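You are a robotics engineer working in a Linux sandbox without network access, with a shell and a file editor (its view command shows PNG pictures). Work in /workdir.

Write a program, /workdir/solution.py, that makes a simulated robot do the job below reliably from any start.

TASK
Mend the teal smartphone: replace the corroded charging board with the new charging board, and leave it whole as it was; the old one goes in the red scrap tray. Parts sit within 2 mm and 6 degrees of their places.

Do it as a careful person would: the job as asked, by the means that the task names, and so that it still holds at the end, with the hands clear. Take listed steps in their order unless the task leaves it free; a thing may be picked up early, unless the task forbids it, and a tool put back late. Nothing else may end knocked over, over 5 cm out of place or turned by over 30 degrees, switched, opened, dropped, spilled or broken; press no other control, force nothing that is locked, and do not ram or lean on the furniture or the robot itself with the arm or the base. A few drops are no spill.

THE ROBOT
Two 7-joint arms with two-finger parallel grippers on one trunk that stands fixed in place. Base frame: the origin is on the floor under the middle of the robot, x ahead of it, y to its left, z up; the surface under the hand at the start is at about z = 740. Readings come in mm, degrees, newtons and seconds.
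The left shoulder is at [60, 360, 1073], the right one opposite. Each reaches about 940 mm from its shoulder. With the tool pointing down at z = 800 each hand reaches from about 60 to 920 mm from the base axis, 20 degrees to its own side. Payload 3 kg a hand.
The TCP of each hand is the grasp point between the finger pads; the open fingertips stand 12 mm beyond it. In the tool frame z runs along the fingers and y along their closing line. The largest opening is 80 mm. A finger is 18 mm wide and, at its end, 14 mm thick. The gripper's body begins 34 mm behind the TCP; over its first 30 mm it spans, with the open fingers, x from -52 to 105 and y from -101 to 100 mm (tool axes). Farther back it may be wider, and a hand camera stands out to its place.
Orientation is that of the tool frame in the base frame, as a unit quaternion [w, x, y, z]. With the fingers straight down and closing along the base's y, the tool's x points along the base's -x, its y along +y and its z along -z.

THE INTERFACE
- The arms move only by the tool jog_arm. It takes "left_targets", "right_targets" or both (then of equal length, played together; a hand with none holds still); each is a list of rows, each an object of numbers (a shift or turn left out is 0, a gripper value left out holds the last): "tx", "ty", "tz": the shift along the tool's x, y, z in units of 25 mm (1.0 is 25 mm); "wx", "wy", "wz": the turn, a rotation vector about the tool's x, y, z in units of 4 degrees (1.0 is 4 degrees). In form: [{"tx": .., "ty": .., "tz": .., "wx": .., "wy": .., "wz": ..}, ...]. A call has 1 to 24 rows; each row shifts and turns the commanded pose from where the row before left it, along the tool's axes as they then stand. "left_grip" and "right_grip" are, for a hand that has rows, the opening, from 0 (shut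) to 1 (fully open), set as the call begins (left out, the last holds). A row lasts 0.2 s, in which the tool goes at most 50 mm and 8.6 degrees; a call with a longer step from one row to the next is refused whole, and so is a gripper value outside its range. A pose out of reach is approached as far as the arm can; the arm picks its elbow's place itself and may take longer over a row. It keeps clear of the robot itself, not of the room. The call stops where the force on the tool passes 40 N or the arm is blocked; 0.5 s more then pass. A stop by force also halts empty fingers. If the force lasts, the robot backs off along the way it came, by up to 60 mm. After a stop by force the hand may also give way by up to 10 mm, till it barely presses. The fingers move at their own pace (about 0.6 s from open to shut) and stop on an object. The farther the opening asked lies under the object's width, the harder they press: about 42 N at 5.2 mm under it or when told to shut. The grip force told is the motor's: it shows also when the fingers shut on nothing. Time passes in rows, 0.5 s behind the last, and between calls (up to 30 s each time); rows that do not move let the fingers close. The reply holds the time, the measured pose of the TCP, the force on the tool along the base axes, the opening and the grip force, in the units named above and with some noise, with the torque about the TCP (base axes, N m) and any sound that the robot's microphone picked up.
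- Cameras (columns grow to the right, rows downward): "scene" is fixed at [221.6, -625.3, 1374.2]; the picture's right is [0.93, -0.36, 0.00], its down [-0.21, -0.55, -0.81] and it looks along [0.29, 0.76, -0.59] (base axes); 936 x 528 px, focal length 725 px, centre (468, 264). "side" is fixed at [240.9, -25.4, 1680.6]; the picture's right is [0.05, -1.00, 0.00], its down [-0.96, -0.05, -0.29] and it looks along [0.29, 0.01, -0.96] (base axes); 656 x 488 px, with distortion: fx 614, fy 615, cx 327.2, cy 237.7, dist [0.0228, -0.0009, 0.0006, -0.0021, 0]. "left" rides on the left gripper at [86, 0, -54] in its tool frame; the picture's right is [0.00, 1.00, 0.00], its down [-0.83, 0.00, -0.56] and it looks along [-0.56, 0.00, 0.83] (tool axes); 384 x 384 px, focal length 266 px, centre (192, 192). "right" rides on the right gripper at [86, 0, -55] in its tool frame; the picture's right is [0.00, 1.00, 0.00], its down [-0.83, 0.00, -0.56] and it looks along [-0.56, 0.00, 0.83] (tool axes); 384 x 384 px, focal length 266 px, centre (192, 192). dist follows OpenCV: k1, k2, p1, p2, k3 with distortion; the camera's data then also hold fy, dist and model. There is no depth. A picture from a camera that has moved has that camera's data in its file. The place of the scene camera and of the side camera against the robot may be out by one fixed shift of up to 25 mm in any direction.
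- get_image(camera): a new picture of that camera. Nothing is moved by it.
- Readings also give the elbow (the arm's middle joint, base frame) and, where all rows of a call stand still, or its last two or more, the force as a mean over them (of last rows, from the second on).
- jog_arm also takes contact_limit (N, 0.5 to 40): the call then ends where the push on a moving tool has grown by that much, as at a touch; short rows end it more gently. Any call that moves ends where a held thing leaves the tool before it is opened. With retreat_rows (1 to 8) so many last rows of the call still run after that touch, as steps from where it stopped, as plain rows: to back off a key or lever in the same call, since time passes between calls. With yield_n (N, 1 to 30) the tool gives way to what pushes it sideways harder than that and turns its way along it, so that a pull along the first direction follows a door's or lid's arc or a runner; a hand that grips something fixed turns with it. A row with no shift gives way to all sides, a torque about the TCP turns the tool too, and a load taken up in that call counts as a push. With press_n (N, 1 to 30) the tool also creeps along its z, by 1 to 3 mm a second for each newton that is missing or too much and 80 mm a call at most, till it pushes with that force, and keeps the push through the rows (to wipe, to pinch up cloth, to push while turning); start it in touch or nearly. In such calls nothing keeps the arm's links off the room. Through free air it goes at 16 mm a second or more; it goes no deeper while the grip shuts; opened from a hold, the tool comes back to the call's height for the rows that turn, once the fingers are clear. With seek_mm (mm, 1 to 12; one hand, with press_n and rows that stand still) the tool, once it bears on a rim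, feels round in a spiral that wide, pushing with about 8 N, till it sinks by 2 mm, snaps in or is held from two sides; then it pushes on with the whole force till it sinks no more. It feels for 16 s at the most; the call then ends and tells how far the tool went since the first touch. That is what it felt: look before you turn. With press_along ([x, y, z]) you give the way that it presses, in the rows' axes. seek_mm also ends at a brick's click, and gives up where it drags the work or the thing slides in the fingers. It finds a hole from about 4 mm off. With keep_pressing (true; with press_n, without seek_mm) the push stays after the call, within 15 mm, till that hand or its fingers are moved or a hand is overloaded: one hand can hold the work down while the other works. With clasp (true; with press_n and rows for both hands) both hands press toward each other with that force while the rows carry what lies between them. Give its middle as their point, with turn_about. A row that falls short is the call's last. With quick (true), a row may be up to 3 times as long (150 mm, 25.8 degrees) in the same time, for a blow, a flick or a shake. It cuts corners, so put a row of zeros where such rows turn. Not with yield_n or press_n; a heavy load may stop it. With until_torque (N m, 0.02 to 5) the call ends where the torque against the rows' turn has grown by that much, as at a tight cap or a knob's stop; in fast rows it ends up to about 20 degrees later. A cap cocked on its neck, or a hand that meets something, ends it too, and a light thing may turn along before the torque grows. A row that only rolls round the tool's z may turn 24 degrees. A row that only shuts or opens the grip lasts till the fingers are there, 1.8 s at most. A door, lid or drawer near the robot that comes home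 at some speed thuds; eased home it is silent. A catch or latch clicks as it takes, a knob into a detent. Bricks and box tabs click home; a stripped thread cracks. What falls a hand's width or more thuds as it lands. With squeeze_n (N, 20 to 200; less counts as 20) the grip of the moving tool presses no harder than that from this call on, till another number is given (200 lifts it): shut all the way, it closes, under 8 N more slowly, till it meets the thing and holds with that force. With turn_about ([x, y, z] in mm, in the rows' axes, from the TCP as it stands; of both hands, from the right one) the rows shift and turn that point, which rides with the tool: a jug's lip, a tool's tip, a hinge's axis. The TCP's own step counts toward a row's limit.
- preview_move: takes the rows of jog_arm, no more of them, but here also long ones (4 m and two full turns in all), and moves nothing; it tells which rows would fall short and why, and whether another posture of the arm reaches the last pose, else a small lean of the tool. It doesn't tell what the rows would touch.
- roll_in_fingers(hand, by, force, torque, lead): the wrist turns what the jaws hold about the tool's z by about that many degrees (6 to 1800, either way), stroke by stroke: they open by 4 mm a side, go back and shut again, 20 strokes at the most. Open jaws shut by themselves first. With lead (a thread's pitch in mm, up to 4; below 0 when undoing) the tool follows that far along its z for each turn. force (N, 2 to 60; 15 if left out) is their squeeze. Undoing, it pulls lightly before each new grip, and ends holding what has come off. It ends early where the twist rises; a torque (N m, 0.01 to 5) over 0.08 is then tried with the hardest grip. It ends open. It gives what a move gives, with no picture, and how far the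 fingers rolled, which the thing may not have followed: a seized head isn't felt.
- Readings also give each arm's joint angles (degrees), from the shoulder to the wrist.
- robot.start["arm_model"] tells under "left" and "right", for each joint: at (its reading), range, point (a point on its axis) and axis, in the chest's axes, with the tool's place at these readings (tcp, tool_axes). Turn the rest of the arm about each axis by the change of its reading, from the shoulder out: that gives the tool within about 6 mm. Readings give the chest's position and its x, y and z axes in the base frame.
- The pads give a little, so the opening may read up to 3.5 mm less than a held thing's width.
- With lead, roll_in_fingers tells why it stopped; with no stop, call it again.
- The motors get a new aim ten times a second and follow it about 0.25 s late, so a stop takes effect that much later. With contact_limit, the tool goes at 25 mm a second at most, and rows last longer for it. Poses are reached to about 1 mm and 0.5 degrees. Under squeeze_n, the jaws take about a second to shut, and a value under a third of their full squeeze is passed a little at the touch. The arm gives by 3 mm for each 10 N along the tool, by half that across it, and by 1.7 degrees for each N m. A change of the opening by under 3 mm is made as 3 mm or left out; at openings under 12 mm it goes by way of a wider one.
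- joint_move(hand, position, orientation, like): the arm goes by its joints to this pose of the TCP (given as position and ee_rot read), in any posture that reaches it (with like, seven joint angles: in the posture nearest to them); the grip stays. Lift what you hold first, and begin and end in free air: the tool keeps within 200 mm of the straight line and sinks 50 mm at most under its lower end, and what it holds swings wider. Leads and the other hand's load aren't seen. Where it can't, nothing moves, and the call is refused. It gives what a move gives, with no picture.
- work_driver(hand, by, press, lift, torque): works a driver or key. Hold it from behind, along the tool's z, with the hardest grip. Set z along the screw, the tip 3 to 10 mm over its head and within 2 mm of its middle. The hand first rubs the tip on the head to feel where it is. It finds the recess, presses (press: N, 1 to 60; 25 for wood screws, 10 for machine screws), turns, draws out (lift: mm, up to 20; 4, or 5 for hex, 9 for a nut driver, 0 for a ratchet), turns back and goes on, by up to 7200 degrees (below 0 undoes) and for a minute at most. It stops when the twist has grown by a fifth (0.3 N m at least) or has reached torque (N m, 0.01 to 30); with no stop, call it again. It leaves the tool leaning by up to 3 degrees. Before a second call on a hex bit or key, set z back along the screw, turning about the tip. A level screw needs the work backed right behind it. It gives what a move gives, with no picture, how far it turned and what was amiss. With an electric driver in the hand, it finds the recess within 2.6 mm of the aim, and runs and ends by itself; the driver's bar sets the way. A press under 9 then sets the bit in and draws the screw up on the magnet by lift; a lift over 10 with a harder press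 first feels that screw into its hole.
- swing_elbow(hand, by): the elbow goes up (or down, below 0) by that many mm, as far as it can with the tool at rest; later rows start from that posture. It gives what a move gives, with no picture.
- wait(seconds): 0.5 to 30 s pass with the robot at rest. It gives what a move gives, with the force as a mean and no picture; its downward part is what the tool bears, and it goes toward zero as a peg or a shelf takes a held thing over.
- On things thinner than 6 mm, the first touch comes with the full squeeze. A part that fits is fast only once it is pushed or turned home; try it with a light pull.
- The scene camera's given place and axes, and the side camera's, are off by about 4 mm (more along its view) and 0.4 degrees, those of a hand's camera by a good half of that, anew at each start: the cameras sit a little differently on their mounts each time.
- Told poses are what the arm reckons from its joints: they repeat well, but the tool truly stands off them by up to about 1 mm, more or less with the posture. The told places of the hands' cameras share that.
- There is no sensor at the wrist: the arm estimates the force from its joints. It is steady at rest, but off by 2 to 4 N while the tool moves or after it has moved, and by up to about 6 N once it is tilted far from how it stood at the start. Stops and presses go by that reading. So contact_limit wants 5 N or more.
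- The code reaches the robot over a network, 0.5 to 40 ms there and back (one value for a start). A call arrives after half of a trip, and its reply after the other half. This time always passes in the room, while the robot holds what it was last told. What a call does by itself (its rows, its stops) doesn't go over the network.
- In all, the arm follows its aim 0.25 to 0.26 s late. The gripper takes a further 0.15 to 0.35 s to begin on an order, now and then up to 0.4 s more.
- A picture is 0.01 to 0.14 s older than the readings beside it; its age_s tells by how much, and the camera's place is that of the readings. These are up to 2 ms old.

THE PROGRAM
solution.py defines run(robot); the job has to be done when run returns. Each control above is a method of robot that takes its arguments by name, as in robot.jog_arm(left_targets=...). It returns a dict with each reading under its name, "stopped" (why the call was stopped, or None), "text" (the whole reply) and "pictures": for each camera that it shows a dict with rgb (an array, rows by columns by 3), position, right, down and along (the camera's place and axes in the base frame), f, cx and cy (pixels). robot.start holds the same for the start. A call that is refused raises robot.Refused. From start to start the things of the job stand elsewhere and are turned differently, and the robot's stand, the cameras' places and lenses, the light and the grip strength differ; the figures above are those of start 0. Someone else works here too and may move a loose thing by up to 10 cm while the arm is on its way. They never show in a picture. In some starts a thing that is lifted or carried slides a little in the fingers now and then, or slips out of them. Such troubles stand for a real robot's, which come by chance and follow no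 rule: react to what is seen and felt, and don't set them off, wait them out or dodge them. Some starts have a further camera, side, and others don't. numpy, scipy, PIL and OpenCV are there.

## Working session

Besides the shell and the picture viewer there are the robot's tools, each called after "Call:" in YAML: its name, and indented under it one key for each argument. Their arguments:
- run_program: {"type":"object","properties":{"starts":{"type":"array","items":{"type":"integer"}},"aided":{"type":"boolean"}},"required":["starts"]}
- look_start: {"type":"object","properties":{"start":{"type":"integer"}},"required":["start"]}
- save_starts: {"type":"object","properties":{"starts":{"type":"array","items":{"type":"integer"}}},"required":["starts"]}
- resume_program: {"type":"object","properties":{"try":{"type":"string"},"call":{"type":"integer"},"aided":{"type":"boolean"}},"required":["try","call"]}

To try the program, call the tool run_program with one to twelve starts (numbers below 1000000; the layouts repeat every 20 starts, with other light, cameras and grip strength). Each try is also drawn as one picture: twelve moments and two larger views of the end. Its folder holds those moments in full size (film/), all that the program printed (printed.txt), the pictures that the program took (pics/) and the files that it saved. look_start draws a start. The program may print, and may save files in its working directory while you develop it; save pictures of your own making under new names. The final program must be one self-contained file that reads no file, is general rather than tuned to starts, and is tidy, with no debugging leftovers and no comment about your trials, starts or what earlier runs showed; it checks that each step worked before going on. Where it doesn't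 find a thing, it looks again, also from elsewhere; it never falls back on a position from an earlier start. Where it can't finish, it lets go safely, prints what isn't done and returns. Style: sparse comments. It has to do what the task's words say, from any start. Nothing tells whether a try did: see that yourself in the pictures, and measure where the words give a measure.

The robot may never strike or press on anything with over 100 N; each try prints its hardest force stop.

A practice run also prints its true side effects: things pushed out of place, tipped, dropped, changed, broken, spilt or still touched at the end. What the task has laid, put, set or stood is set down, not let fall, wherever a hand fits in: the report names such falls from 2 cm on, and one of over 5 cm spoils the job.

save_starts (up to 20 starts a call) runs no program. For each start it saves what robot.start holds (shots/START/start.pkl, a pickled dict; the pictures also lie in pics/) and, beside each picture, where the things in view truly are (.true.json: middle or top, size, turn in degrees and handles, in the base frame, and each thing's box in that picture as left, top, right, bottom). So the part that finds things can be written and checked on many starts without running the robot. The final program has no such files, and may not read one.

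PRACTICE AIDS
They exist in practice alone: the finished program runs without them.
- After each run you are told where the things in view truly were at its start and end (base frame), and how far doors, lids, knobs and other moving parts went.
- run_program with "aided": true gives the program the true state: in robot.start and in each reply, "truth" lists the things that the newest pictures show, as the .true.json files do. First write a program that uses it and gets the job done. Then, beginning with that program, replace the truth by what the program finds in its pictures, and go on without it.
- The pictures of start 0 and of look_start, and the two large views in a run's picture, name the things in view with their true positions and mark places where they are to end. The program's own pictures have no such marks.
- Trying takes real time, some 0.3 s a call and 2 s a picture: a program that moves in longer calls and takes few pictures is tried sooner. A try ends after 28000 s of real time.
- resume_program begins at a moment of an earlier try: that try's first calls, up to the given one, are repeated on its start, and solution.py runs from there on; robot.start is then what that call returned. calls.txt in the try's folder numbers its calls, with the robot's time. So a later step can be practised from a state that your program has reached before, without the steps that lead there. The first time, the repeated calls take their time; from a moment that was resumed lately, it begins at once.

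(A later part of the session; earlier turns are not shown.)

Call:
run_program:
  starts: [60,61,62,63,64,65,66,67,68,69,70,71]

```text
start 60: the program ran to its end; ended at 287 s after 287 calls; force stops 0; side effects: none; picture: runs/033_start60/film.png
truly, at the start (base frame, mm): new charging board middle [480.0, -95.0, 755.0], turned -90.0 degrees; teal housing middle [530.0, 40.0, 768.0], turned -90.0 degrees; mend scrap top [555.0, -205.0, 750.0], turned -90.0 degrees; red scrap tray middle [555.0, -205.0, 756.0], turned -90.0 degrees; smartphone leaflet middle [813.0, 41.0, 873.0], turned -96.0 degrees; clamped smartphone middle [530.0, 40.0, 758.0], turned -90.0 degrees; cream job board middle [500.0, 40.0, 759.0], turned -90.0 degrees
truly, at the end (base frame, mm): new charging board middle [480.0, 40.0, 767.0], turned -90.0 degrees; teal housing middle [530.0, 40.0, 768.0], turned -90.0 degrees; corroded charging board middle [554.0, -208.0, 752.0], turned -90.0 degrees; mend scrap top [555.0, -205.0, 750.0], turned -90.0 degrees; white usb lead middle [587.0, 653.0, 742.0]; red scrap tray middle [555.0, -205.0, 756.0], turned -90.0 degrees
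279.4 The phone is mended.
sounds ['pop', 'pop', 'snap', 'snap']

start 61: the program ran to its end; ended at 318 s after 333 calls; force stops 0; side effects: none; picture: runs/033_start61/film.png
truly, at the start (base frame, mm): new charging board middle [480.0, -45.0, 755.0], turned -90.0 degrees; teal housing middle [530.0, 90.0, 768.0], turned -90.0 degrees; mend scrap top [557.0, -50.0, 750.0], turned -5.0 degrees; red scrap tray middle [557.0, -50.0, 756.0], turned -5.0 degrees; clamped smartphone middle [530.0, 90.0, 758.0], turned -90.0 degrees; cream job board middle [500.0, 90.0, 759.0], turned -90.0 degrees; smartphone leaflet middle [807.0, 102.0, 873.0], turned -95.0 degrees
truly, at the end (base frame, mm): new charging board middle [480.0, 90.0, 767.0], turned -90.0 degrees; teal housing middle [530.0, 90.0, 768.0], turned -90.0 degrees; corroded charging board middle [558.0, -51.0, 752.0], turned -90.0 degrees; mend scrap top [557.0, -50.0, 750.0], turned -5.0 degrees; white usb lead middle [587.0, 703.0, 742.0]
58.6 the battery slipped out; trying again
311.2 The phone is mended.
sounds ['pop', 'pop', 'snap', 'snap']

start 62: the program ran to its end; ended at 274 s after 278 calls; force stops 0; side effects: none; picture: runs/033_start62/film.png
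truly, at the start (base frame, mm): new charging board middle [430.0, 5.0, 755.0], turned -90.0 degrees; teal housing middle [480.0, 140.0, 768.0], turned -90.0 degrees; mend scrap top [505.0, -105.0, 750.0], turned -90.0 degrees; red scrap tray middle [505.0, -105.0, 756.0], turned -90.0 degrees; smartphone leaflet middle [735.0, 37.0, 873.0], turned -88.0 degrees; clamped smartphone middle [480.0, 140.0, 758.0], turned -90.0 degrees; cream job board middle [450.0, 140.0, 759.0], turned -90.0 degrees
truly, at the end (base frame, mm): new charging board middle [430.0, 142.0, 767.0], turned -90.0 degrees; teal housing middle [480.0, 142.0, 768.0], turned -90.0 degrees; corroded charging board middle [505.0, -104.0, 752.0], turned -90.0 degrees; mend scrap top [505.0, -105.0, 750.0], turned -90.0 degrees; clamped smartphone middle [480.0, 142.0, 758.0], turned -90.0 degrees; cream job board middle [450.0, 140.0, 759.0], turned -90.0 degrees
266.5 The phone is mended.
sounds ['pop', 'pop', 'snap', 'snap']

start 63: the program ran to its end; ended at 275 s after 264 calls; force stops 0; side effects: none; picture: runs/033_start63/film.png
truly, at the start (base frame, mm): new charging board middle [580.0, -45.0, 755.0], turned -90.0 degrees; teal housing middle [630.0, 90.0, 768.0], turned -90.0 degrees; mend scrap top [601.0, -140.0, 750.0], turned -109.0 degrees; clamped smartphone middle [630.0, 90.0, 758.0], turned -90.0 degrees; cream job board middle [600.0, 90.0, 759.0], turned -90.0 degrees; red scrap tray middle [601.0, -140.0, 756.0], turned -109.0 degrees; smartphone leaflet middle [886.0, 156.0, 873.0], turned -91.0 degrees
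truly, at the end (base frame, mm): new charging board middle [580.0, 90.0, 767.0], turned -90.0 degrees; teal housing middle [630.0, 90.0, 768.0], turned -90.0 degrees; corroded charging board middle [602.0, -140.0, 752.0], turned -90.0 degrees; mend scrap top [601.0, -140.0, 750.0], turned -109.0 degrees
267.3 The phone is mended.
sounds ['pop', 'pop', 'snap', 'snap']

start 64: the program ran to its end; ended at 281 s after 274 calls; force stops 0; side effects: none; picture: runs/033_start64/film.png
truly, at the start (base frame, mm): new charging board middle [430.0, 55.0, 755.0], turned -90.0 degrees; teal housing middle [480.0, 190.0, 768.0], turned -90.0 degrees; mend scrap top [511.0, 4.0, 750.0], turned 8.0 degrees; smartphone leaflet middle [732.0, 75.0, 873.0], turned -92.0 degrees; red scrap tray middle [511.0, 4.0, 756.0], turned 8.0 degrees; clamped smartphone middle [480.0, 190.0, 758.0], turned -90.0 degrees; cream job board middle [450.0, 190.0, 759.0], turned -90.0 degrees
truly, at the end (base frame, mm): new charging board middle [430.0, 190.0, 767.0], turned -90.0 degrees; teal housing middle [480.0, 190.0, 768.0], turned -90.0 degrees; corroded charging board middle [511.0, 4.0, 752.0], turned -90.0 degrees; mend scrap top [511.0, 4.0, 750.0], turned 8.0 degrees; clamped smartphone middle [480.0, 190.0, 758.0], turned -90.0 degrees; cream job board middle [450.0, 190.0, 759.0], turned -90.0 degrees
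274.6 The phone is mended.
sounds ['pop', 'pop', 'snap', 'snap']

start 65: the program ran to its end; ended at 318 s after 326 calls; force stops 1, the hardest at 40 N; side effects: none; picture: runs/033_start65/film.png
truly, at the start (base frame, mm): new charging board middle [580.0, 5.0, 755.0], turned -90.0 degrees; teal housing middle [630.0, 140.0, 768.0], turned -90.0 degrees; mend scrap top [646.0, -34.0, 750.0], turned 98.0 degrees; red scrap tray middle [646.0, -34.0, 756.0], turned 98.0 degrees; cream job board middle [600.0, 140.0, 759.0], turned -90.0 degrees; clamped smartphone middle [630.0, 140.0, 758.0], turned -90.0 degrees
truly, at the end (base frame, mm): new charging board middle [579.0, 141.0, 767.0], turned -89.0 degrees; teal housing middle [630.0, 141.0, 768.0], turned -90.0 degrees; corroded charging board middle [660.0, -36.0, 752.0], turned -90.0 degrees; mend scrap top [657.0, -35.0, 750.0], turned 98.0 degrees
310.7 The phone is mended.
sounds ['pop', 'pop', 'snap', 'snap']

start 66: the program ran to its end; ended at 252 s after 247 calls; force stops 0; side effects: none; picture: runs/033_start66/film.png
truly, at the start (base frame, mm): new charging board middle [580.0, 5.0, 755.0], turned -90.0 degrees; teal housing middle [630.0, 140.0, 768.0], turned -90.0 degrees; mend scrap top [662.0, -2.0, 750.0], turned 163.0 degrees; red scrap tray middle [662.0, -2.0, 756.0], turned 163.0 degrees; clamped smartphone middle [630.0, 140.0, 758.0], turned -90.0 degrees; cream job board middle [600.0, 140.0, 759.0], turned -90.0 degrees
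truly, at the end (base frame, mm): new charging board middle [580.0, 140.0, 767.0], turned -90.0 degrees; teal housing middle [630.0, 140.0, 768.0], turned -90.0 degrees; corroded charging board middle [663.0, -3.0, 752.0], turned -90.0 degrees; mend scrap top [662.0, -2.0, 750.0], turned 163.0 degrees
244.6 The phone is mended.
sounds ['pop', 'pop', 'snap', 'snap']

start 67: the program ran to its end; ended at 330 s after 321 calls; force stops 0; side effects: none; picture: runs/033_start67/film.png
truly, at the start (base frame, mm): new charging board middle [530.0, 5.0, 755.0], turned -90.0 degrees; teal housing middle [580.0, 140.0, 768.0], turned -90.0 degrees; mend scrap top [615.0, 8.0, 750.0], turned 20.0 degrees; clamped smartphone middle [580.0, 140.0, 758.0], turned -90.0 degrees; cream job board middle [550.0, 140.0, 759.0], turned -90.0 degrees; red scrap tray middle [615.0, 8.0, 756.0], turned 20.0 degrees; smartphone leaflet middle [832.0, 218.0, 873.0], turned -92.0 degrees
truly, at the end (base frame, mm): new charging board middle [530.0, 139.0, 767.0], turned -90.0 degrees; teal housing middle [580.0, 139.0, 768.0], turned -90.0 degrees; corroded charging board middle [616.0, 8.0, 752.0], turned -90.0 degrees; mend scrap top [615.0, 8.0, 750.0], turned 20.0 degrees
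173.7 the speaker slipped out; trying again
197.9 the speaker needs a better grip; trying again
323.1 The phone is mended.
sounds ['pop', 'pop', 'snap', 'snap']

start 68: the program ran to its end; ended at 307 s after 317 calls; force stops 0; side effects: none; picture: runs/033_start68/film.png
truly, at the start (base frame, mm): new charging board middle [430.0, 55.0, 755.0], turned -90.0 degrees; teal housing middle [480.0, 190.0, 768.0], turned -90.0 degrees; mend scrap top [408.0, -39.0, 750.0], turned -157.0 degrees; red scrap tray middle [408.0, -39.0, 756.0], turned -157.0 degrees; clamped smartphone middle [480.0, 190.0, 758.0], turned -90.0 degrees; cream job board middle [450.0, 190.0, 759.0], turned -90.0 degrees; smartphone leaflet middle [760.0, 156.0, 873.0], turned -82.0 degrees
truly, at the end (base frame, mm): new charging board middle [430.0, 190.0, 767.0], turned -90.0 degrees; teal housing middle [480.0, 190.0, 768.0], turned -90.0 degrees; corroded charging board middle [408.0, -39.0, 752.0], turned -90.0 degrees; mend scrap top [408.0, -39.0, 750.0], turned -157.0 degrees; clamped smartphone middle [480.0, 190.0, 758.0], turned -90.0 degrees; cream job board middle [450.0, 190.0, 759.0], turned -90.0 degrees
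192.5 the battery slipped out; trying again
300.5 The phone is mended.
sounds ['pop', 'pop', 'snap', 'snap']

start 69: the program ran to its end; ended at 317 s after 305 calls; force stops 0; side effects: none; picture: runs/033_start69/film.png
truly, at the start (base frame, mm): new charging board middle [530.0, -45.0, 755.0], turned -90.0 degrees; teal housing middle [580.0, 90.0, 768.0], turned -90.0 degrees; mend scrap top [617.0, -82.0, 750.0], turned -86.0 degrees; red scrap tray middle [617.0, -82.0, 756.0], turned -86.0 degrees; clamped smartphone middle [580.0, 90.0, 758.0], turned -90.0 degrees; cream job board middle [550.0, 90.0, 759.0], turned -90.0 degrees; smartphone leaflet middle [833.0, 164.0, 873.0], turned -92.0 degrees
truly, at the end (base frame, mm): new charging board middle [530.0, 89.0, 767.0], turned -90.0 degrees; teal housing middle [581.0, 90.0, 768.0], turned -90.0 degrees; corroded charging board middle [618.0, -82.0, 752.0], turned -90.0 degrees; mend scrap top [617.0, -82.0, 750.0], turned -86.0 degrees
55.0 the battery slipped out; trying again
84.4 the fingers missed the battery; trying again
308.5 The phone is mended.
sounds ['pop', 'pop', 'snap', 'snap']

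start 70: the program ran to its end; ended at 362 s after 355 calls; force stops 0; side effects: none; picture: runs/033_start70/film.png
truly, at the start (base frame, mm): new charging board middle [530.0, -95.0, 755.0], turned -90.0 degrees; teal housing middle [580.0, 40.0, 768.0], turned -90.0 degrees; mend scrap top [519.0, -183.0, 750.0], turned -162.0 degrees; red scrap tray middle [519.0, -183.0, 756.0], turned -162.0 degrees; clamped smartphone middle [580.0, 40.0, 758.0], turned -90.0 degrees; smartphone leaflet middle [853.0, 28.0, 873.0], turned -95.0 degrees; cream job board middle [550.0, 40.0, 759.0], turned -90.0 degrees
truly, at the end (base frame, mm): new charging board middle [530.0, 40.0, 767.0], turned -90.0 degrees; teal housing middle [580.0, 40.0, 768.0], turned -90.0 degrees; corroded charging board middle [520.0, -184.0, 752.0], turned -90.0 degrees; mend scrap top [519.0, -183.0, 750.0], turned -162.0 degrees; red scrap tray middle [519.0, -183.0, 756.0], turned -162.0 degrees
195.6 the speaker slipped out; trying again
220.8 the speaker needs a better grip; trying again
280.0 the battery slipped out; trying again
354.0 The phone is mended.
sounds ['pop', 'pop', 'snap', 'snap']

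start 71: the program ran to its end; ended at 252 s after 245 calls; force stops 0; side effects: none; picture: runs/033_start71/film.png
truly, at the start (base frame, mm): new charging board middle [530.0, 55.0, 755.0], turned -90.0 degrees; teal housing middle [580.0, 190.0, 768.0], turned -90.0 degrees; mend scrap top [605.0, -55.0, 750.0], turned -90.0 degrees; cream job board middle [550.0, 190.0, 759.0], turned -90.0 degrees; clamped smartphone middle [580.0, 190.0, 758.0], turned -90.0 degrees; red scrap tray middle [605.0, -55.0, 756.0], turned -90.0 degrees
truly, at the end (base frame, mm): new charging board middle [530.0, 192.0, 767.0], turned -90.0 degrees; teal housing middle [580.0, 192.0, 768.0], turned -90.0 degrees; corroded charging board middle [607.0, -55.0, 752.0], turned -90.0 degrees; mend scrap top [605.0, -55.0, 750.0], turned -90.0 degrees; cream job board middle [550.0, 190.0, 759.0], turned -90.0 degrees; clamped smartphone middle [580.0, 192.0, 758.0], turned -90.0 degrees
244.9 The phone is mended.
sounds ['pop', 'pop', 'snap', 'snap']
```

```bash
cd /workdir; wc -l dev/main.py; grep -B8 -A4 passed runs/033_start65/log.txt | cut -c1-200 | head -60
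```

```text
1076 dev/main.py
      pic42 fit phone [(630.8,140.5,746.2 y-0.1 t0.0) 0.99] d=[ 0.13 -0.07  0.2   0.01  0.04 -0.02]
224.3 #222 settle (581.8,140.1,786.0 y-0.1 t3.3) 0.30 -> None err=[ 0.31 -0.11  1.05  0.06 -0.25 -0.19]
      pic43 fit phone [(631.2,140.0,746.5 y-0.1 t0.0) 0.98] d=[ 0.34 -0.44  0.31 -0.01 -0.    0.01]
226.5 #226 settle (582.2,140.1,785.9 y-0.1 t3.3) 0.30 -> None err=[ 0.02 -0.05  1.42 -0.17 -0.22 -0.17]
      pic44 fit phone [(630.7,140.4,746.3 y-0.1 t0.0) 0.99] d=[-0.44  0.42 -0.27 -0.02 -0.   -0.  ]
235.8 #240 settle (581.7,140.2,785.9 y-0.1 t3.3) 0.30 -> None err=[-0.28  0.35  0.91 -0.08 -0.25 -0.18]
235.8 #240 align speaker (-0.2,0.0,13.7 y-0.0 t3.3) [0 0] -> 778.91 
238.0 #242 lower 777.91 -> 1.29 F=8.7
243.3    ['heard: snap'] stopped=stopped in row 4 (left hand): the force on the tool passed its limit at 40 N (the readings are from after the stop); the commanded pose is now the measured one z=777.5
245.4 #247 press  -> None z=777.8 F=1.9
247.4 #249 install speaker -> None 
      pic45 find battery [(496.5,189.0,746.2 y-0.3 t0.6) 1.00]
      pic45 fit battery [(496.4,189.0,746.2 y-0.3 t0.7) 1.00] d=[-0.06  0.01  0.08 -0.05  0.11 -0.02]
```

```bash
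cd /workdir; sed -n 1,380p dev/main.py
```

```text
"""Replace the charging board of the clamped teal smartphone.

Things are found by fitting edge models to the hand camera's pictures. Lengths are in mm and angles in
degrees; a pose is a 4x4 matrix in the base frame, and a thing's origin is the middle of its underside.
"""
import contextlib
import itertools
import math
from dataclasses import dataclass

import cv2
import numpy as np
from numpy.linalg import inv, norm
from scipy.spatial.transform import Rotation


def pose(x=0.0, y=0.0, z=0.0, yaw=0.0):
    T = np.eye(4)
    T[:3, :3] = Rotation.from_euler("z", yaw, degrees=True).as_matrix()
    T[:3, 3] = x, y, z
    return T


def nudged(T, step):
    """T shifted by step[:3] and turned about its own origin by step[3:], in base axes."""
    out = T.copy()
    out[:3, :3] = Rotation.from_rotvec(np.array(step[3:], float), degrees=True).as_matrix() @ T[:3, :3]
    out[:3, 3] += step[:3]
    return out


def gap(T, origin):
    turn = Rotation.from_matrix(T[:3, :3] @ origin[:3, :3].T).as_rotvec(degrees=True)
    return np.r_[T[:3, 3] - origin[:3, 3], turn]


def apply(T, points):
    return np.asarray(points, float) @ T[:3, :3].T + T[:3, 3]


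def raised(T, height):
    return pose(z=height) @ T


def at_height(T, z):
    return raised(T, z - T[2, 3])


def wrapped(angle):
    return (angle + 180) % 360 - 180


def yaw_of(T):
    return math.degrees(math.atan2(T[1, 0] - T[0, 1], T[0, 0] + T[1, 1]))


def leaning(T):
    return T[2, 2] < math.cos(math.radians(4))


def level(T):
    return pose(*T[:3, 3], yaw_of(T))


def leans(T, *tilts):
    ways = np.radians(np.arange(0, 360, 45))
    return [nudged(T, (0, 0, 0, tilt * math.cos(way), tilt * math.sin(way), 0)) for tilt in tilts for way in ways]


def box(length, width, height):
    return np.array(list(itertools.product((-length / 2, length / 2), (-width / 2, width / 2), (0, height))))


def patch(length, width, count):
    return np.mgrid[-0.5:0.5:count * 1j, -0.5:0.5:count * 1j, 0:1].reshape(3, -1).T * (length, width, 0)


# Colour steps from the outside of an edge to its inside.
DARK, LIGHT, ANY = (-1, -1, -1), (1, 1, 1), (0, 0, 0)
TEAL, BLUE, RED = (-1.4, 0.8, 0.6), (-1, -0.2, 1.2), (0.6, -1, -0.8)
GOLD, ORANGE, YELLOW = (1, 0.8, -0.7), (1, 0.1, -0.7), (0, 1, 0.2)


def edge(a, b, out, tone, wall=0.0, count=None):
    """Rows of point, direction, outward normal, tone and height of the wall under the edge."""
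    a, b = np.array(a, float), np.array(b, float)
    length = norm(b - a)
    count = count or int(np.clip(length, 2, 10 + length / 4))
    points = a + np.outer((np.arange(count) + 0.5) / count, b - a)
    rest = np.r_[(b - a) / length, out, np.array(tone) / max(norm(tone), 1), wall]
    return np.hstack([points, np.tile(rest, (count, 1))])


def rect(x0, x1, y0, y1, z, tone, wall=0.0, corner=0.6, sides="nfrl"):
    """The near, far, right and left edges of a rectangle."""
    c = corner
    lines = {"n": ((x0, y0 + c), (x0, y1 - c), (-1, 0)), "f": ((x1, y0 + c), (x1, y1 - c), (1, 0)),
             "r": ((x0 + c, y0), (x1 - c, y0), (0, -1)), "l": ((x0 + c, y1), (x1 - c, y1), (0, 1))}
    return np.vstack([edge((*a, z), (*b, z), (*out, 0), tone, wall) for a, b, out in map(lines.get, sides)])


def arc(x, y, z, radius, tone, count, wall=0.0, start=0, span=360):
    rows = []
    for a in np.radians(start + span * (np.arange(count) + 0.5) / count):
        out = np.array([math.cos(a), math.sin(a), 0])
        mid, side = (x, y, z) + radius * out, 0.1 * np.array([-out[1], out[0], 0])
        rows.append(edge(mid - side, mid + side, out, tone, wall, 1))
    return np.vstack(rows)


def rounded(x, y, z, radius, tone, wall):
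    corners = [arc(a * (x - radius), b * (y - radius), z, radius, tone, 4, wall, 90 * k, 90)
               for k, (a, b) in enumerate(((1, 1), (-1, 1), (-1, -1), (1, -1)))]
    return np.vstack([rect(-x, x, -y, y, z, tone, wall, radius), *corners])


def placed(edges, T):
    out = edges.copy()
    out[:, :3] = apply(T, edges[:, :3])
    out[:, 3:6], out[:, 6:9] = edges[:, 3:6] @ T[:3, :3].T, edges[:, 6:9] @ T[:3, :3].T
    return out


def both_sides(*edges):
    half = np.vstack(edges)
    return np.vstack([half, placed(half, np.diag([1.0, -1, 1, 1]))])


@dataclass(eq=False)
class Thing:
    name: str
    size: tuple
    edges: np.ndarray
    seat: tuple = (0, 0, 0)  # in the clamp's frame
    key: tuple = (0, 0, 0)  # the point that has to meet its guides
    shy: float = 0.0  # it is aimed this much along x, clear of its neighbour's edge
    lead: float = 0.0  # height over the seat at which it meets them
    slack: float = 2.0  # it is in its guides once it is this close to the seat
    tip: float = 1.0  # height of the fingertips over its underside when gripped
    turn: float = 0.0  # the hand's yaw against it
    snaps: bool = False
    warmth: tuple = (0, math.inf)  # bounds on red over blue in its looks

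    @property
    def span(self):
        return self.size[0 if self.turn else 1]

    def corners(self, margin=0.0):
        return box(self.size[0] + 2 * margin, self.size[1] + 2 * margin, self.size[2])


FINGERS = both_sides(edge((9, 49.24, -2.5), (9, 49.05, 8), (0, 1, 0), DARK, count=14),
                     edge((6, 48.45, -5.3), (-7, 48.5, -5.3), (0, 1, 0), DARK, count=14),
                     edge((9, 41.5, 9.35), (9, 48, 9.35), (0, 0, 1), DARK, count=10),
                     edge((-9, 41.5, -5.3), (-9, 47, -5.3), (0, 0, -1), DARK, count=5))
JAW = np.vstack([rect(-74, -62.1, -20, 20, 17.05, LIGHT, 6.95, sides="nlr"), rect(-74, -62.1, -20, 20, 17.05, LIGHT, sides="f")])
BOARD = both_sides(rect(-6.87, -3.2, 12.73, 20.85, 0.8, GOLD), rect(-7.5, -3.2, -4.3, 4.3, 4, DARK, sides="l"))

CLAMP = Thing("phone", (166, 92, 27), np.vstack([
    rect(-82.8, 82.8, -45.85, 45.85, 9.4, DARK, 9, 7), JAW, placed(JAW, pose(yaw=180))[::2]]))
TRAY = Thing("scrap tray", (100, 76, 20), rounded(50, 38, 19.2, 8.2, RED, 13.6), warmth=(1.7, math.inf))
HOUSING = Thing("housing", (124, 60, 9), np.vstack([
    rounded(61.85, 29.9, 8.45, 8, TEAL, 9), rect(28.6, 55.4, 6.6, 23.3, 9, -np.array(TEAL), corner=4),
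    arc(35.25, 15, 9, 2.1, LIGHT, 8)]), seat=(0, 0, 18), lead=7.5, slack=2.5, tip=2.0, snaps=True, warmth=(0, 0.92))
BATTERY = Thing("battery", (59, 46, 5), np.vstack([
    rect(-29.3, 17.4, -22.9, 22.9, 5, DARK, 4.85, 2, "nlr"), rect(17.4, 28.9, -22.1, 22.1, 5, ORANGE, corner=1),
    *(rect(20.9, 27.4, y - 1.85, y + 1.85, 5, YELLOW) for y in (-4.4, -9.7, -15))]),
    seat=(-9, 0, 20), shy=0.55, lead=5.0, slack=0.5, tip=1.4)
SPEAKER = Thing("speaker", (21, 50, 6), np.vstack([
    rect(-10.4, 10.4, -24.8, 24.8, 6, DARK, 6, 3.5, "flr"), edge((-10.4, -11, 6), (-10.4, 11, 6), (-1, 0, 0), DARK, 1.3),
    rect(-7.45, 5.85, -11.1, 11.1, 6, LIGHT),
    both_sides(edge((-10.4, 16, 6), (-10.4, 21.5, 6), (-1, 0, 0), DARK, 5.75), arc(1.05, 18, 6, 1.55, DARK, 12))]),
    seat=(-49.2, 0, 19), key=(1, 0, 0), lead=5.5, tip=1.3, snaps=True)
OLD = Thing("corroded board", (15, 46, 4), np.vstack([BOARD, BOARD, rect(-7.5, 7.5, -22.8, 22.8, 0.8, ANY, 0.8, 1.5)]),
            seat=(-50.6, 0, 19), tip=1.9, turn=90, warmth=(1.08, 2))
NEW = Thing("new board", (15, 46, 4), np.vstack([BOARD, both_sides(
    rect(-7.5, 7.5, -22.8, 22.8, 0.8, BLUE, 0.8, 1.5, "l"), rect(-7.5, 7.5, -11.25, 11.25, 4, GOLD, corner=1, sides="l"),
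    edge((7.5, 13.5, 0.8), (7.5, 21.5, 0.8), (1, 0, 0), BLUE, 0.8),
    *(arc(x, y, 4, 1.1, DARK, 4, start=45) for x in (2.53, -1.84) for y in (2.2, 6.6)))]),
    seat=(-50.6, 0, 19), key=(2.5, 0, 0), lead=5.5, tip=1.9, turn=90, warmth=(0.55, 1.1))
BOARDS = OLD, NEW
PARTS = HOUSING, BATTERY, SPEAKER, OLD, NEW
CLOSED = Thing("phone", CLAMP.size, np.vstack([CLAMP.edges, placed(HOUSING.edges, pose(*HOUSING.seat))]))

DOWN = np.diag([-1.0, 1, -1, 1])
FINGERTIP = 12.0
MAT_GUESS = 746.0
CARRY = 32.0  # height of a carried part over the mat
REACH = 790.0
FOUND, SURE = 0.55, 0.68  # shares of a model's edges that have to agree with the picture


class Mishap(Exception):
    """A step did not work."""


@dataclass
class Grasp:
    tool: np.ndarray
    span: float
    opening: float
    plain: bool  # the part can be fitted with it
    clear: bool = True

    def fingertips(self):
        stroke = np.arange(self.span / 2, self.opening / 2 + 15.1, 2.5)
        return apply(self.tool, list(itertools.product(np.linspace(-9, 9, 5), np.r_[stroke, -stroke], [FINGERTIP])))

    def points(self):
        return np.vstack([self.fingertips(), apply(self.tool @ pose(26.5, 0, -30), patch(157, 202, 10))])


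class Relief:
    """A map of the heights around T, in cells of a millimetre, with every outline widened a little."""

    def __init__(self, T, floor, bodies, points):
        self.corner, self.floor = T[:2, 3] - 200, floor
        heights = np.full((400, 400), floor, np.float32)
        for body in sorted(bodies, key=lambda body: body[:, 2].max()):
            outline = cv2.convexHull(np.round(body[:, 1::-1] - self.corner[::-1]).astype(np.int32))
            cv2.fillConvexPoly(heights, outline, max(body[:, 2].max(), floor))
        np.maximum.at(heights, self.cells(points), points[:, 2])
        self.heights = cv2.dilate(heights, np.ones((3, 3)))

    def cells(self, points):
        return tuple(np.round(points[:, :2] - self.corner).astype(int).clip(0, 399).T)

    def depth(self, points):
        """How far the points dip into it at the worst."""
        return (self.heights[self.cells(points)] - points[:, 2]).max(initial=-99)


class View:
    def __init__(self, picture):
        self.rgb = cv2.GaussianBlur(picture["rgb"].astype(np.float32), (0, 0), 0.6)
        self.f, self.centre = picture["f"], np.array([picture["cx"], picture["cy"]]) - 0.5
        self.T = pose(*picture["position"])
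        self.T[:3, :3] = Rotation.from_matrix(np.column_stack([picture[k] for k in ("right", "down", "along")])).as_matrix()
        self.hidden = np.zeros(self.rgb.shape[:2], np.uint8)

    def project(self, points):
        q = (points - self.T[:3, 3]) @ self.T[:3, :3]
        return self.f * q[..., :2] / np.maximum(q[..., 2:], 1.0) + self.centre

    def hide(self, corners):
        cv2.fillConvexPoly(self.hidden, cv2.convexHull(np.round(self.project(corners)).astype(np.int32)), 1)

    def hide_fingers(self, tool, width):
        rings = ((11, 9.6, (0.3, 15)), (-6.6, 9.6, (0.3, 16)), (-6.6, 9.6, (8.3, 16)), (-34, 13, (13, 30)))
        for side, part in itertools.product((1, -1), (rings[:2], rings[2:])):
            self.hide(apply(tool, [(x, side * (width / 2 + y), z) for z, w, ys in part for x in (-w, w) for y in ys]))

    def sees(self, uv):
        h, w = self.hidden.shape
        u, v = np.round(uv[..., 0]).astype(int), np.round(uv[..., 1]).astype(int)
        return (u > 3) & (u < w - 4) & (v > 3) & (v < h - 4) & (self.hidden[v.clip(0, h - 1), u.clip(0, w - 1)] == 0)

    def sample(self, uv):
        uv = uv.astype(np.float32)
        return cv2.remap(self.rgb, uv[..., 0], uv[..., 1], cv2.INTER_CUBIC, borderMode=cv2.BORDER_REPLICATE)

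    def plan(self, T, cells, step):
        """The picture redrawn on the plane of T (rows along x, columns along y), and where it shows that plane."""
        axis = step * np.arange(-cells, cells + 1)
        x, y = np.meshgrid(axis, axis, indexing="ij")
        uv = self.project(apply(T, np.dstack([x, y, 0 * x])))
        return self.sample(uv), self.sees(uv)

    def outline(self, edges, T):
        """Edge points as seen from here: a wall that faces the camera ends at its foot."""
        e = placed(edges, T)
        points, along, out = e[:, :3], e[:, 3:6], e[:, 6:9]
        points -= np.outer((((self.T[:3, 3] - points) * out).sum(1) > 0) * e[:, 12], T[:3, 2])
        uv = self.project(points)
        tangent = self.project(points + 0.1 * along) - uv
        tangent /= norm(tangent, axis=1, keepdims=True) + 1e-9
        normal = tangent[:, ::-1] * (1, -1)
        normal *= np.sign(((self.project(points + 0.1 * out) - uv) * normal).sum(1))[:, None]
        return points, uv, normal, tangent

    def match(self, edges, T, reach):
        """For each edge point, how many pixels outward the picture's edge lies, and how clear it is."""
        points, uv, normal, tangent = self.outline(edges, T)
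        ks = np.arange(-reach - 1, reach + 1.1, 0.5)
        line = uv[:, None] + ks[None, :, None] * normal[:, None]
        colour = (self.sample(line + 0.5 * tangent[:, None]) + self.sample(line - 0.5 * tangent[:, None])) / 2
        change, tone = colour[:, :-2] - colour[:, 2:], edges[:, 9:12]
        step = np.where(tone.any(1)[:, None], np.einsum("nkc,nc->nk", change, tone), norm(change, axis=2))
        mid, ks = step[:, 1:-1], ks[2:-2]
        peaks = np.where((mid >= step[:, :-2]) & (mid > step[:, 2:]), mid, 0)
        n, i = np.arange(len(uv)), (peaks * np.exp(-0.7 * (ks / reach) ** 2)).argmax(1)
        a, b, c = step[n, i], step[n, i + 1], step[n, i + 2]
        offset = ks[i] + 0.25 * np.clip((c - a) / np.maximum(2 * b - a - c, 1e-6), -1, 1)
        seen = self.sees(uv) & self.sees(uv + 2 * normal) & self.sees(uv - 2 * normal)
        return points, uv, normal, offset, np.clip((peaks[n, i] - 2.5) / 10, 0, 1) * seen, seen

    def fit(self, edges, guess, spread, starts=None, reaches=(6, 4, 2.5, 1.5, 1.5)):
        """The pose near guess that best puts the edges on the picture's, and the share of them that agree."""
        prior, results = 1 / np.asarray(spread, float) ** 2, []
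        for T in starts or [guess]:
            for reach in reaches:
                points, uv, normal, offset, weight, seen = self.match(edges, T, reach)
                slope = np.stack([((self.project(points + 0.01 * e) - uv) * normal).sum(1) * 100 for e in np.eye(3)], 1)
                J = np.hstack([slope, np.radians(np.cross(points - T[:3, 3], slope))])
                step, error = np.zeros(6), gap(T, guess)
                for scale in np.array([2, 1, 0.6, 0.4, 0.3]) * reach:
                    w = weight / (1 + ((offset - J @ step) / scale) ** 2) ** 2
                    step = np.linalg.solve(J.T * w @ J + np.diag(prior), J.T * w @ offset - prior * error)
                T = nudged(T, step)
            agree = np.minimum(4 * weight, 1) / (1 + ((offset - J @ step) / 0.9) ** 4)
            results.append((T, agree.sum() / max(seen.sum(), 0.4 * len(edges))))
        return max(results, key=lambda result: result[1])

    def candidates(self, thing, around, radius, count=10):
        """Poses in the plane of around at which the thing's edges run the way the picture's do."""
        edges = thing.edges[::len(thing.edges) // 70 + 1]
        step = max(0.9, max(thing.size) / 60)
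        cells, pad = int(radius / step), int(norm(thing.size[:2]) / 2 / step) + 2
        slopes, maps = {}, {}

        def response(z, tone, sector):
            if z not in slopes:
                plan, seen = self.plan(around @ pose(z=z), cells + pad, step)
                plan, seen = cv2.GaussianBlur(plan, (0, 0), 0.7), cv2.erode(seen.astype(np.uint8), None)
                slopes[z] = np.stack(np.gradient(plan, axis=(0, 1))) * seen[None, :, :, None]
            if (z, tone, sector) not in maps:
                g = slopes[z] @ np.float32(tone) if any(tone) else slopes[z][..., 2]
                inward = -math.cos(sector * math.pi / 8) * g[0] - math.sin(sector * math.pi / 8) * g[1]
                agree = (np.maximum(inward, 0) if any(tone) else np.abs(inward)) / (np.hypot(*g) + 3)
                maps[z, tone, sector] = cv2.dilate((200 * agree ** 3).astype(np.uint8), np.ones((2, 2)))
            return maps[z, tone, sector]

        yaws, n = np.arange(0, 360, 5), 2 * cells + 1
        score = np.zeros((len(yaws), n, n), np.uint16)
        for k, yaw in enumerate(yaws):
            for e in placed(edges, pose(yaw=yaw)):
                i, j = (np.round(e[:2] / step + 0.5) + pad).astype(int)
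                sector = round(math.atan2(e[7], e[6]) * 8 / math.pi) % 16
                score[k] += response(round(e[2]), tuple(e[9:12]), sector)[i:i + n, j:j + n]
        poses = []
        for _ in range(count):
            k, i, j = np.unravel_index(score.argmax(), score.shape)
            poses.append(around @ pose((i - cells) * step, (j - cells) * step, 0, yaws[k]))
            score[np.arange(k - 3, k + 4) % len(yaws), max(i - 5, 0):i + 6, max(j - 5, 0):j + 6] = 0
        return poses

    def colours(self, T, length, width):
        """Red, green and blue at a grid of points on a patch of the plane of T, as far as it is in view."""
        uv = self.project(apply(T, patch(length, width, 24)))
        return self.sample(uv[None])[0][self.sees(uv)].T

    def colour_fits(self, thing, T):
        red, _, blue = self.colours(T @ pose(z=thing.size[2] / 2), 0.8 * thing.size[0], 0.9 * thing.size[1]).sum(1)
        return thing.warmth[0] < red / (blue + 1) < thing.warmth[1]

    def find(self, thing, around, radius, spread, count=10):
        fits = [self.fit(thing.edges, T, spread) for T in self.candidates(thing, around, radius, count)]
        fits = [fit for fit in fits if self.colour_fits(thing, fit[0])]
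        return max(fits, key=lambda fit: fit[1], default=(around, 0.0))


class Hand:
    MOUNT = np.array([[0, -0.8269, -0.5623, 85.5], [1, 0, 0, 0], [0, -0.5623, 0.8269, -54.5], [0, 0, 0, 1]])

    def __init__(self, robot, side):
        self.robot, self.side, self.sign = robot, side, 1 if side == "left" else -1
        self.snapped = False
        self.read(robot.start)
        self.aim = self.tool
        self.mount = self.balance = None
        self.held, self.hold = None, 0.0

    def read(self, reply):
        w, x, y, z = reply[f"{self.side}_ee_rot"]
        self.tool = pose(*reply[f"{self.side}_position"])
        self.tool[:3, :3] = Rotation.from_quat([x, y, z, w]).as_matrix()
        self.width = reply[f"{self.side}_gripper_width"]
        self.push = reply[f"{self.side}_ft_force"][2]
        self.snapped |= any(line.startswith("heard") and "snap" in line for line in reply["text"].splitlines())
```

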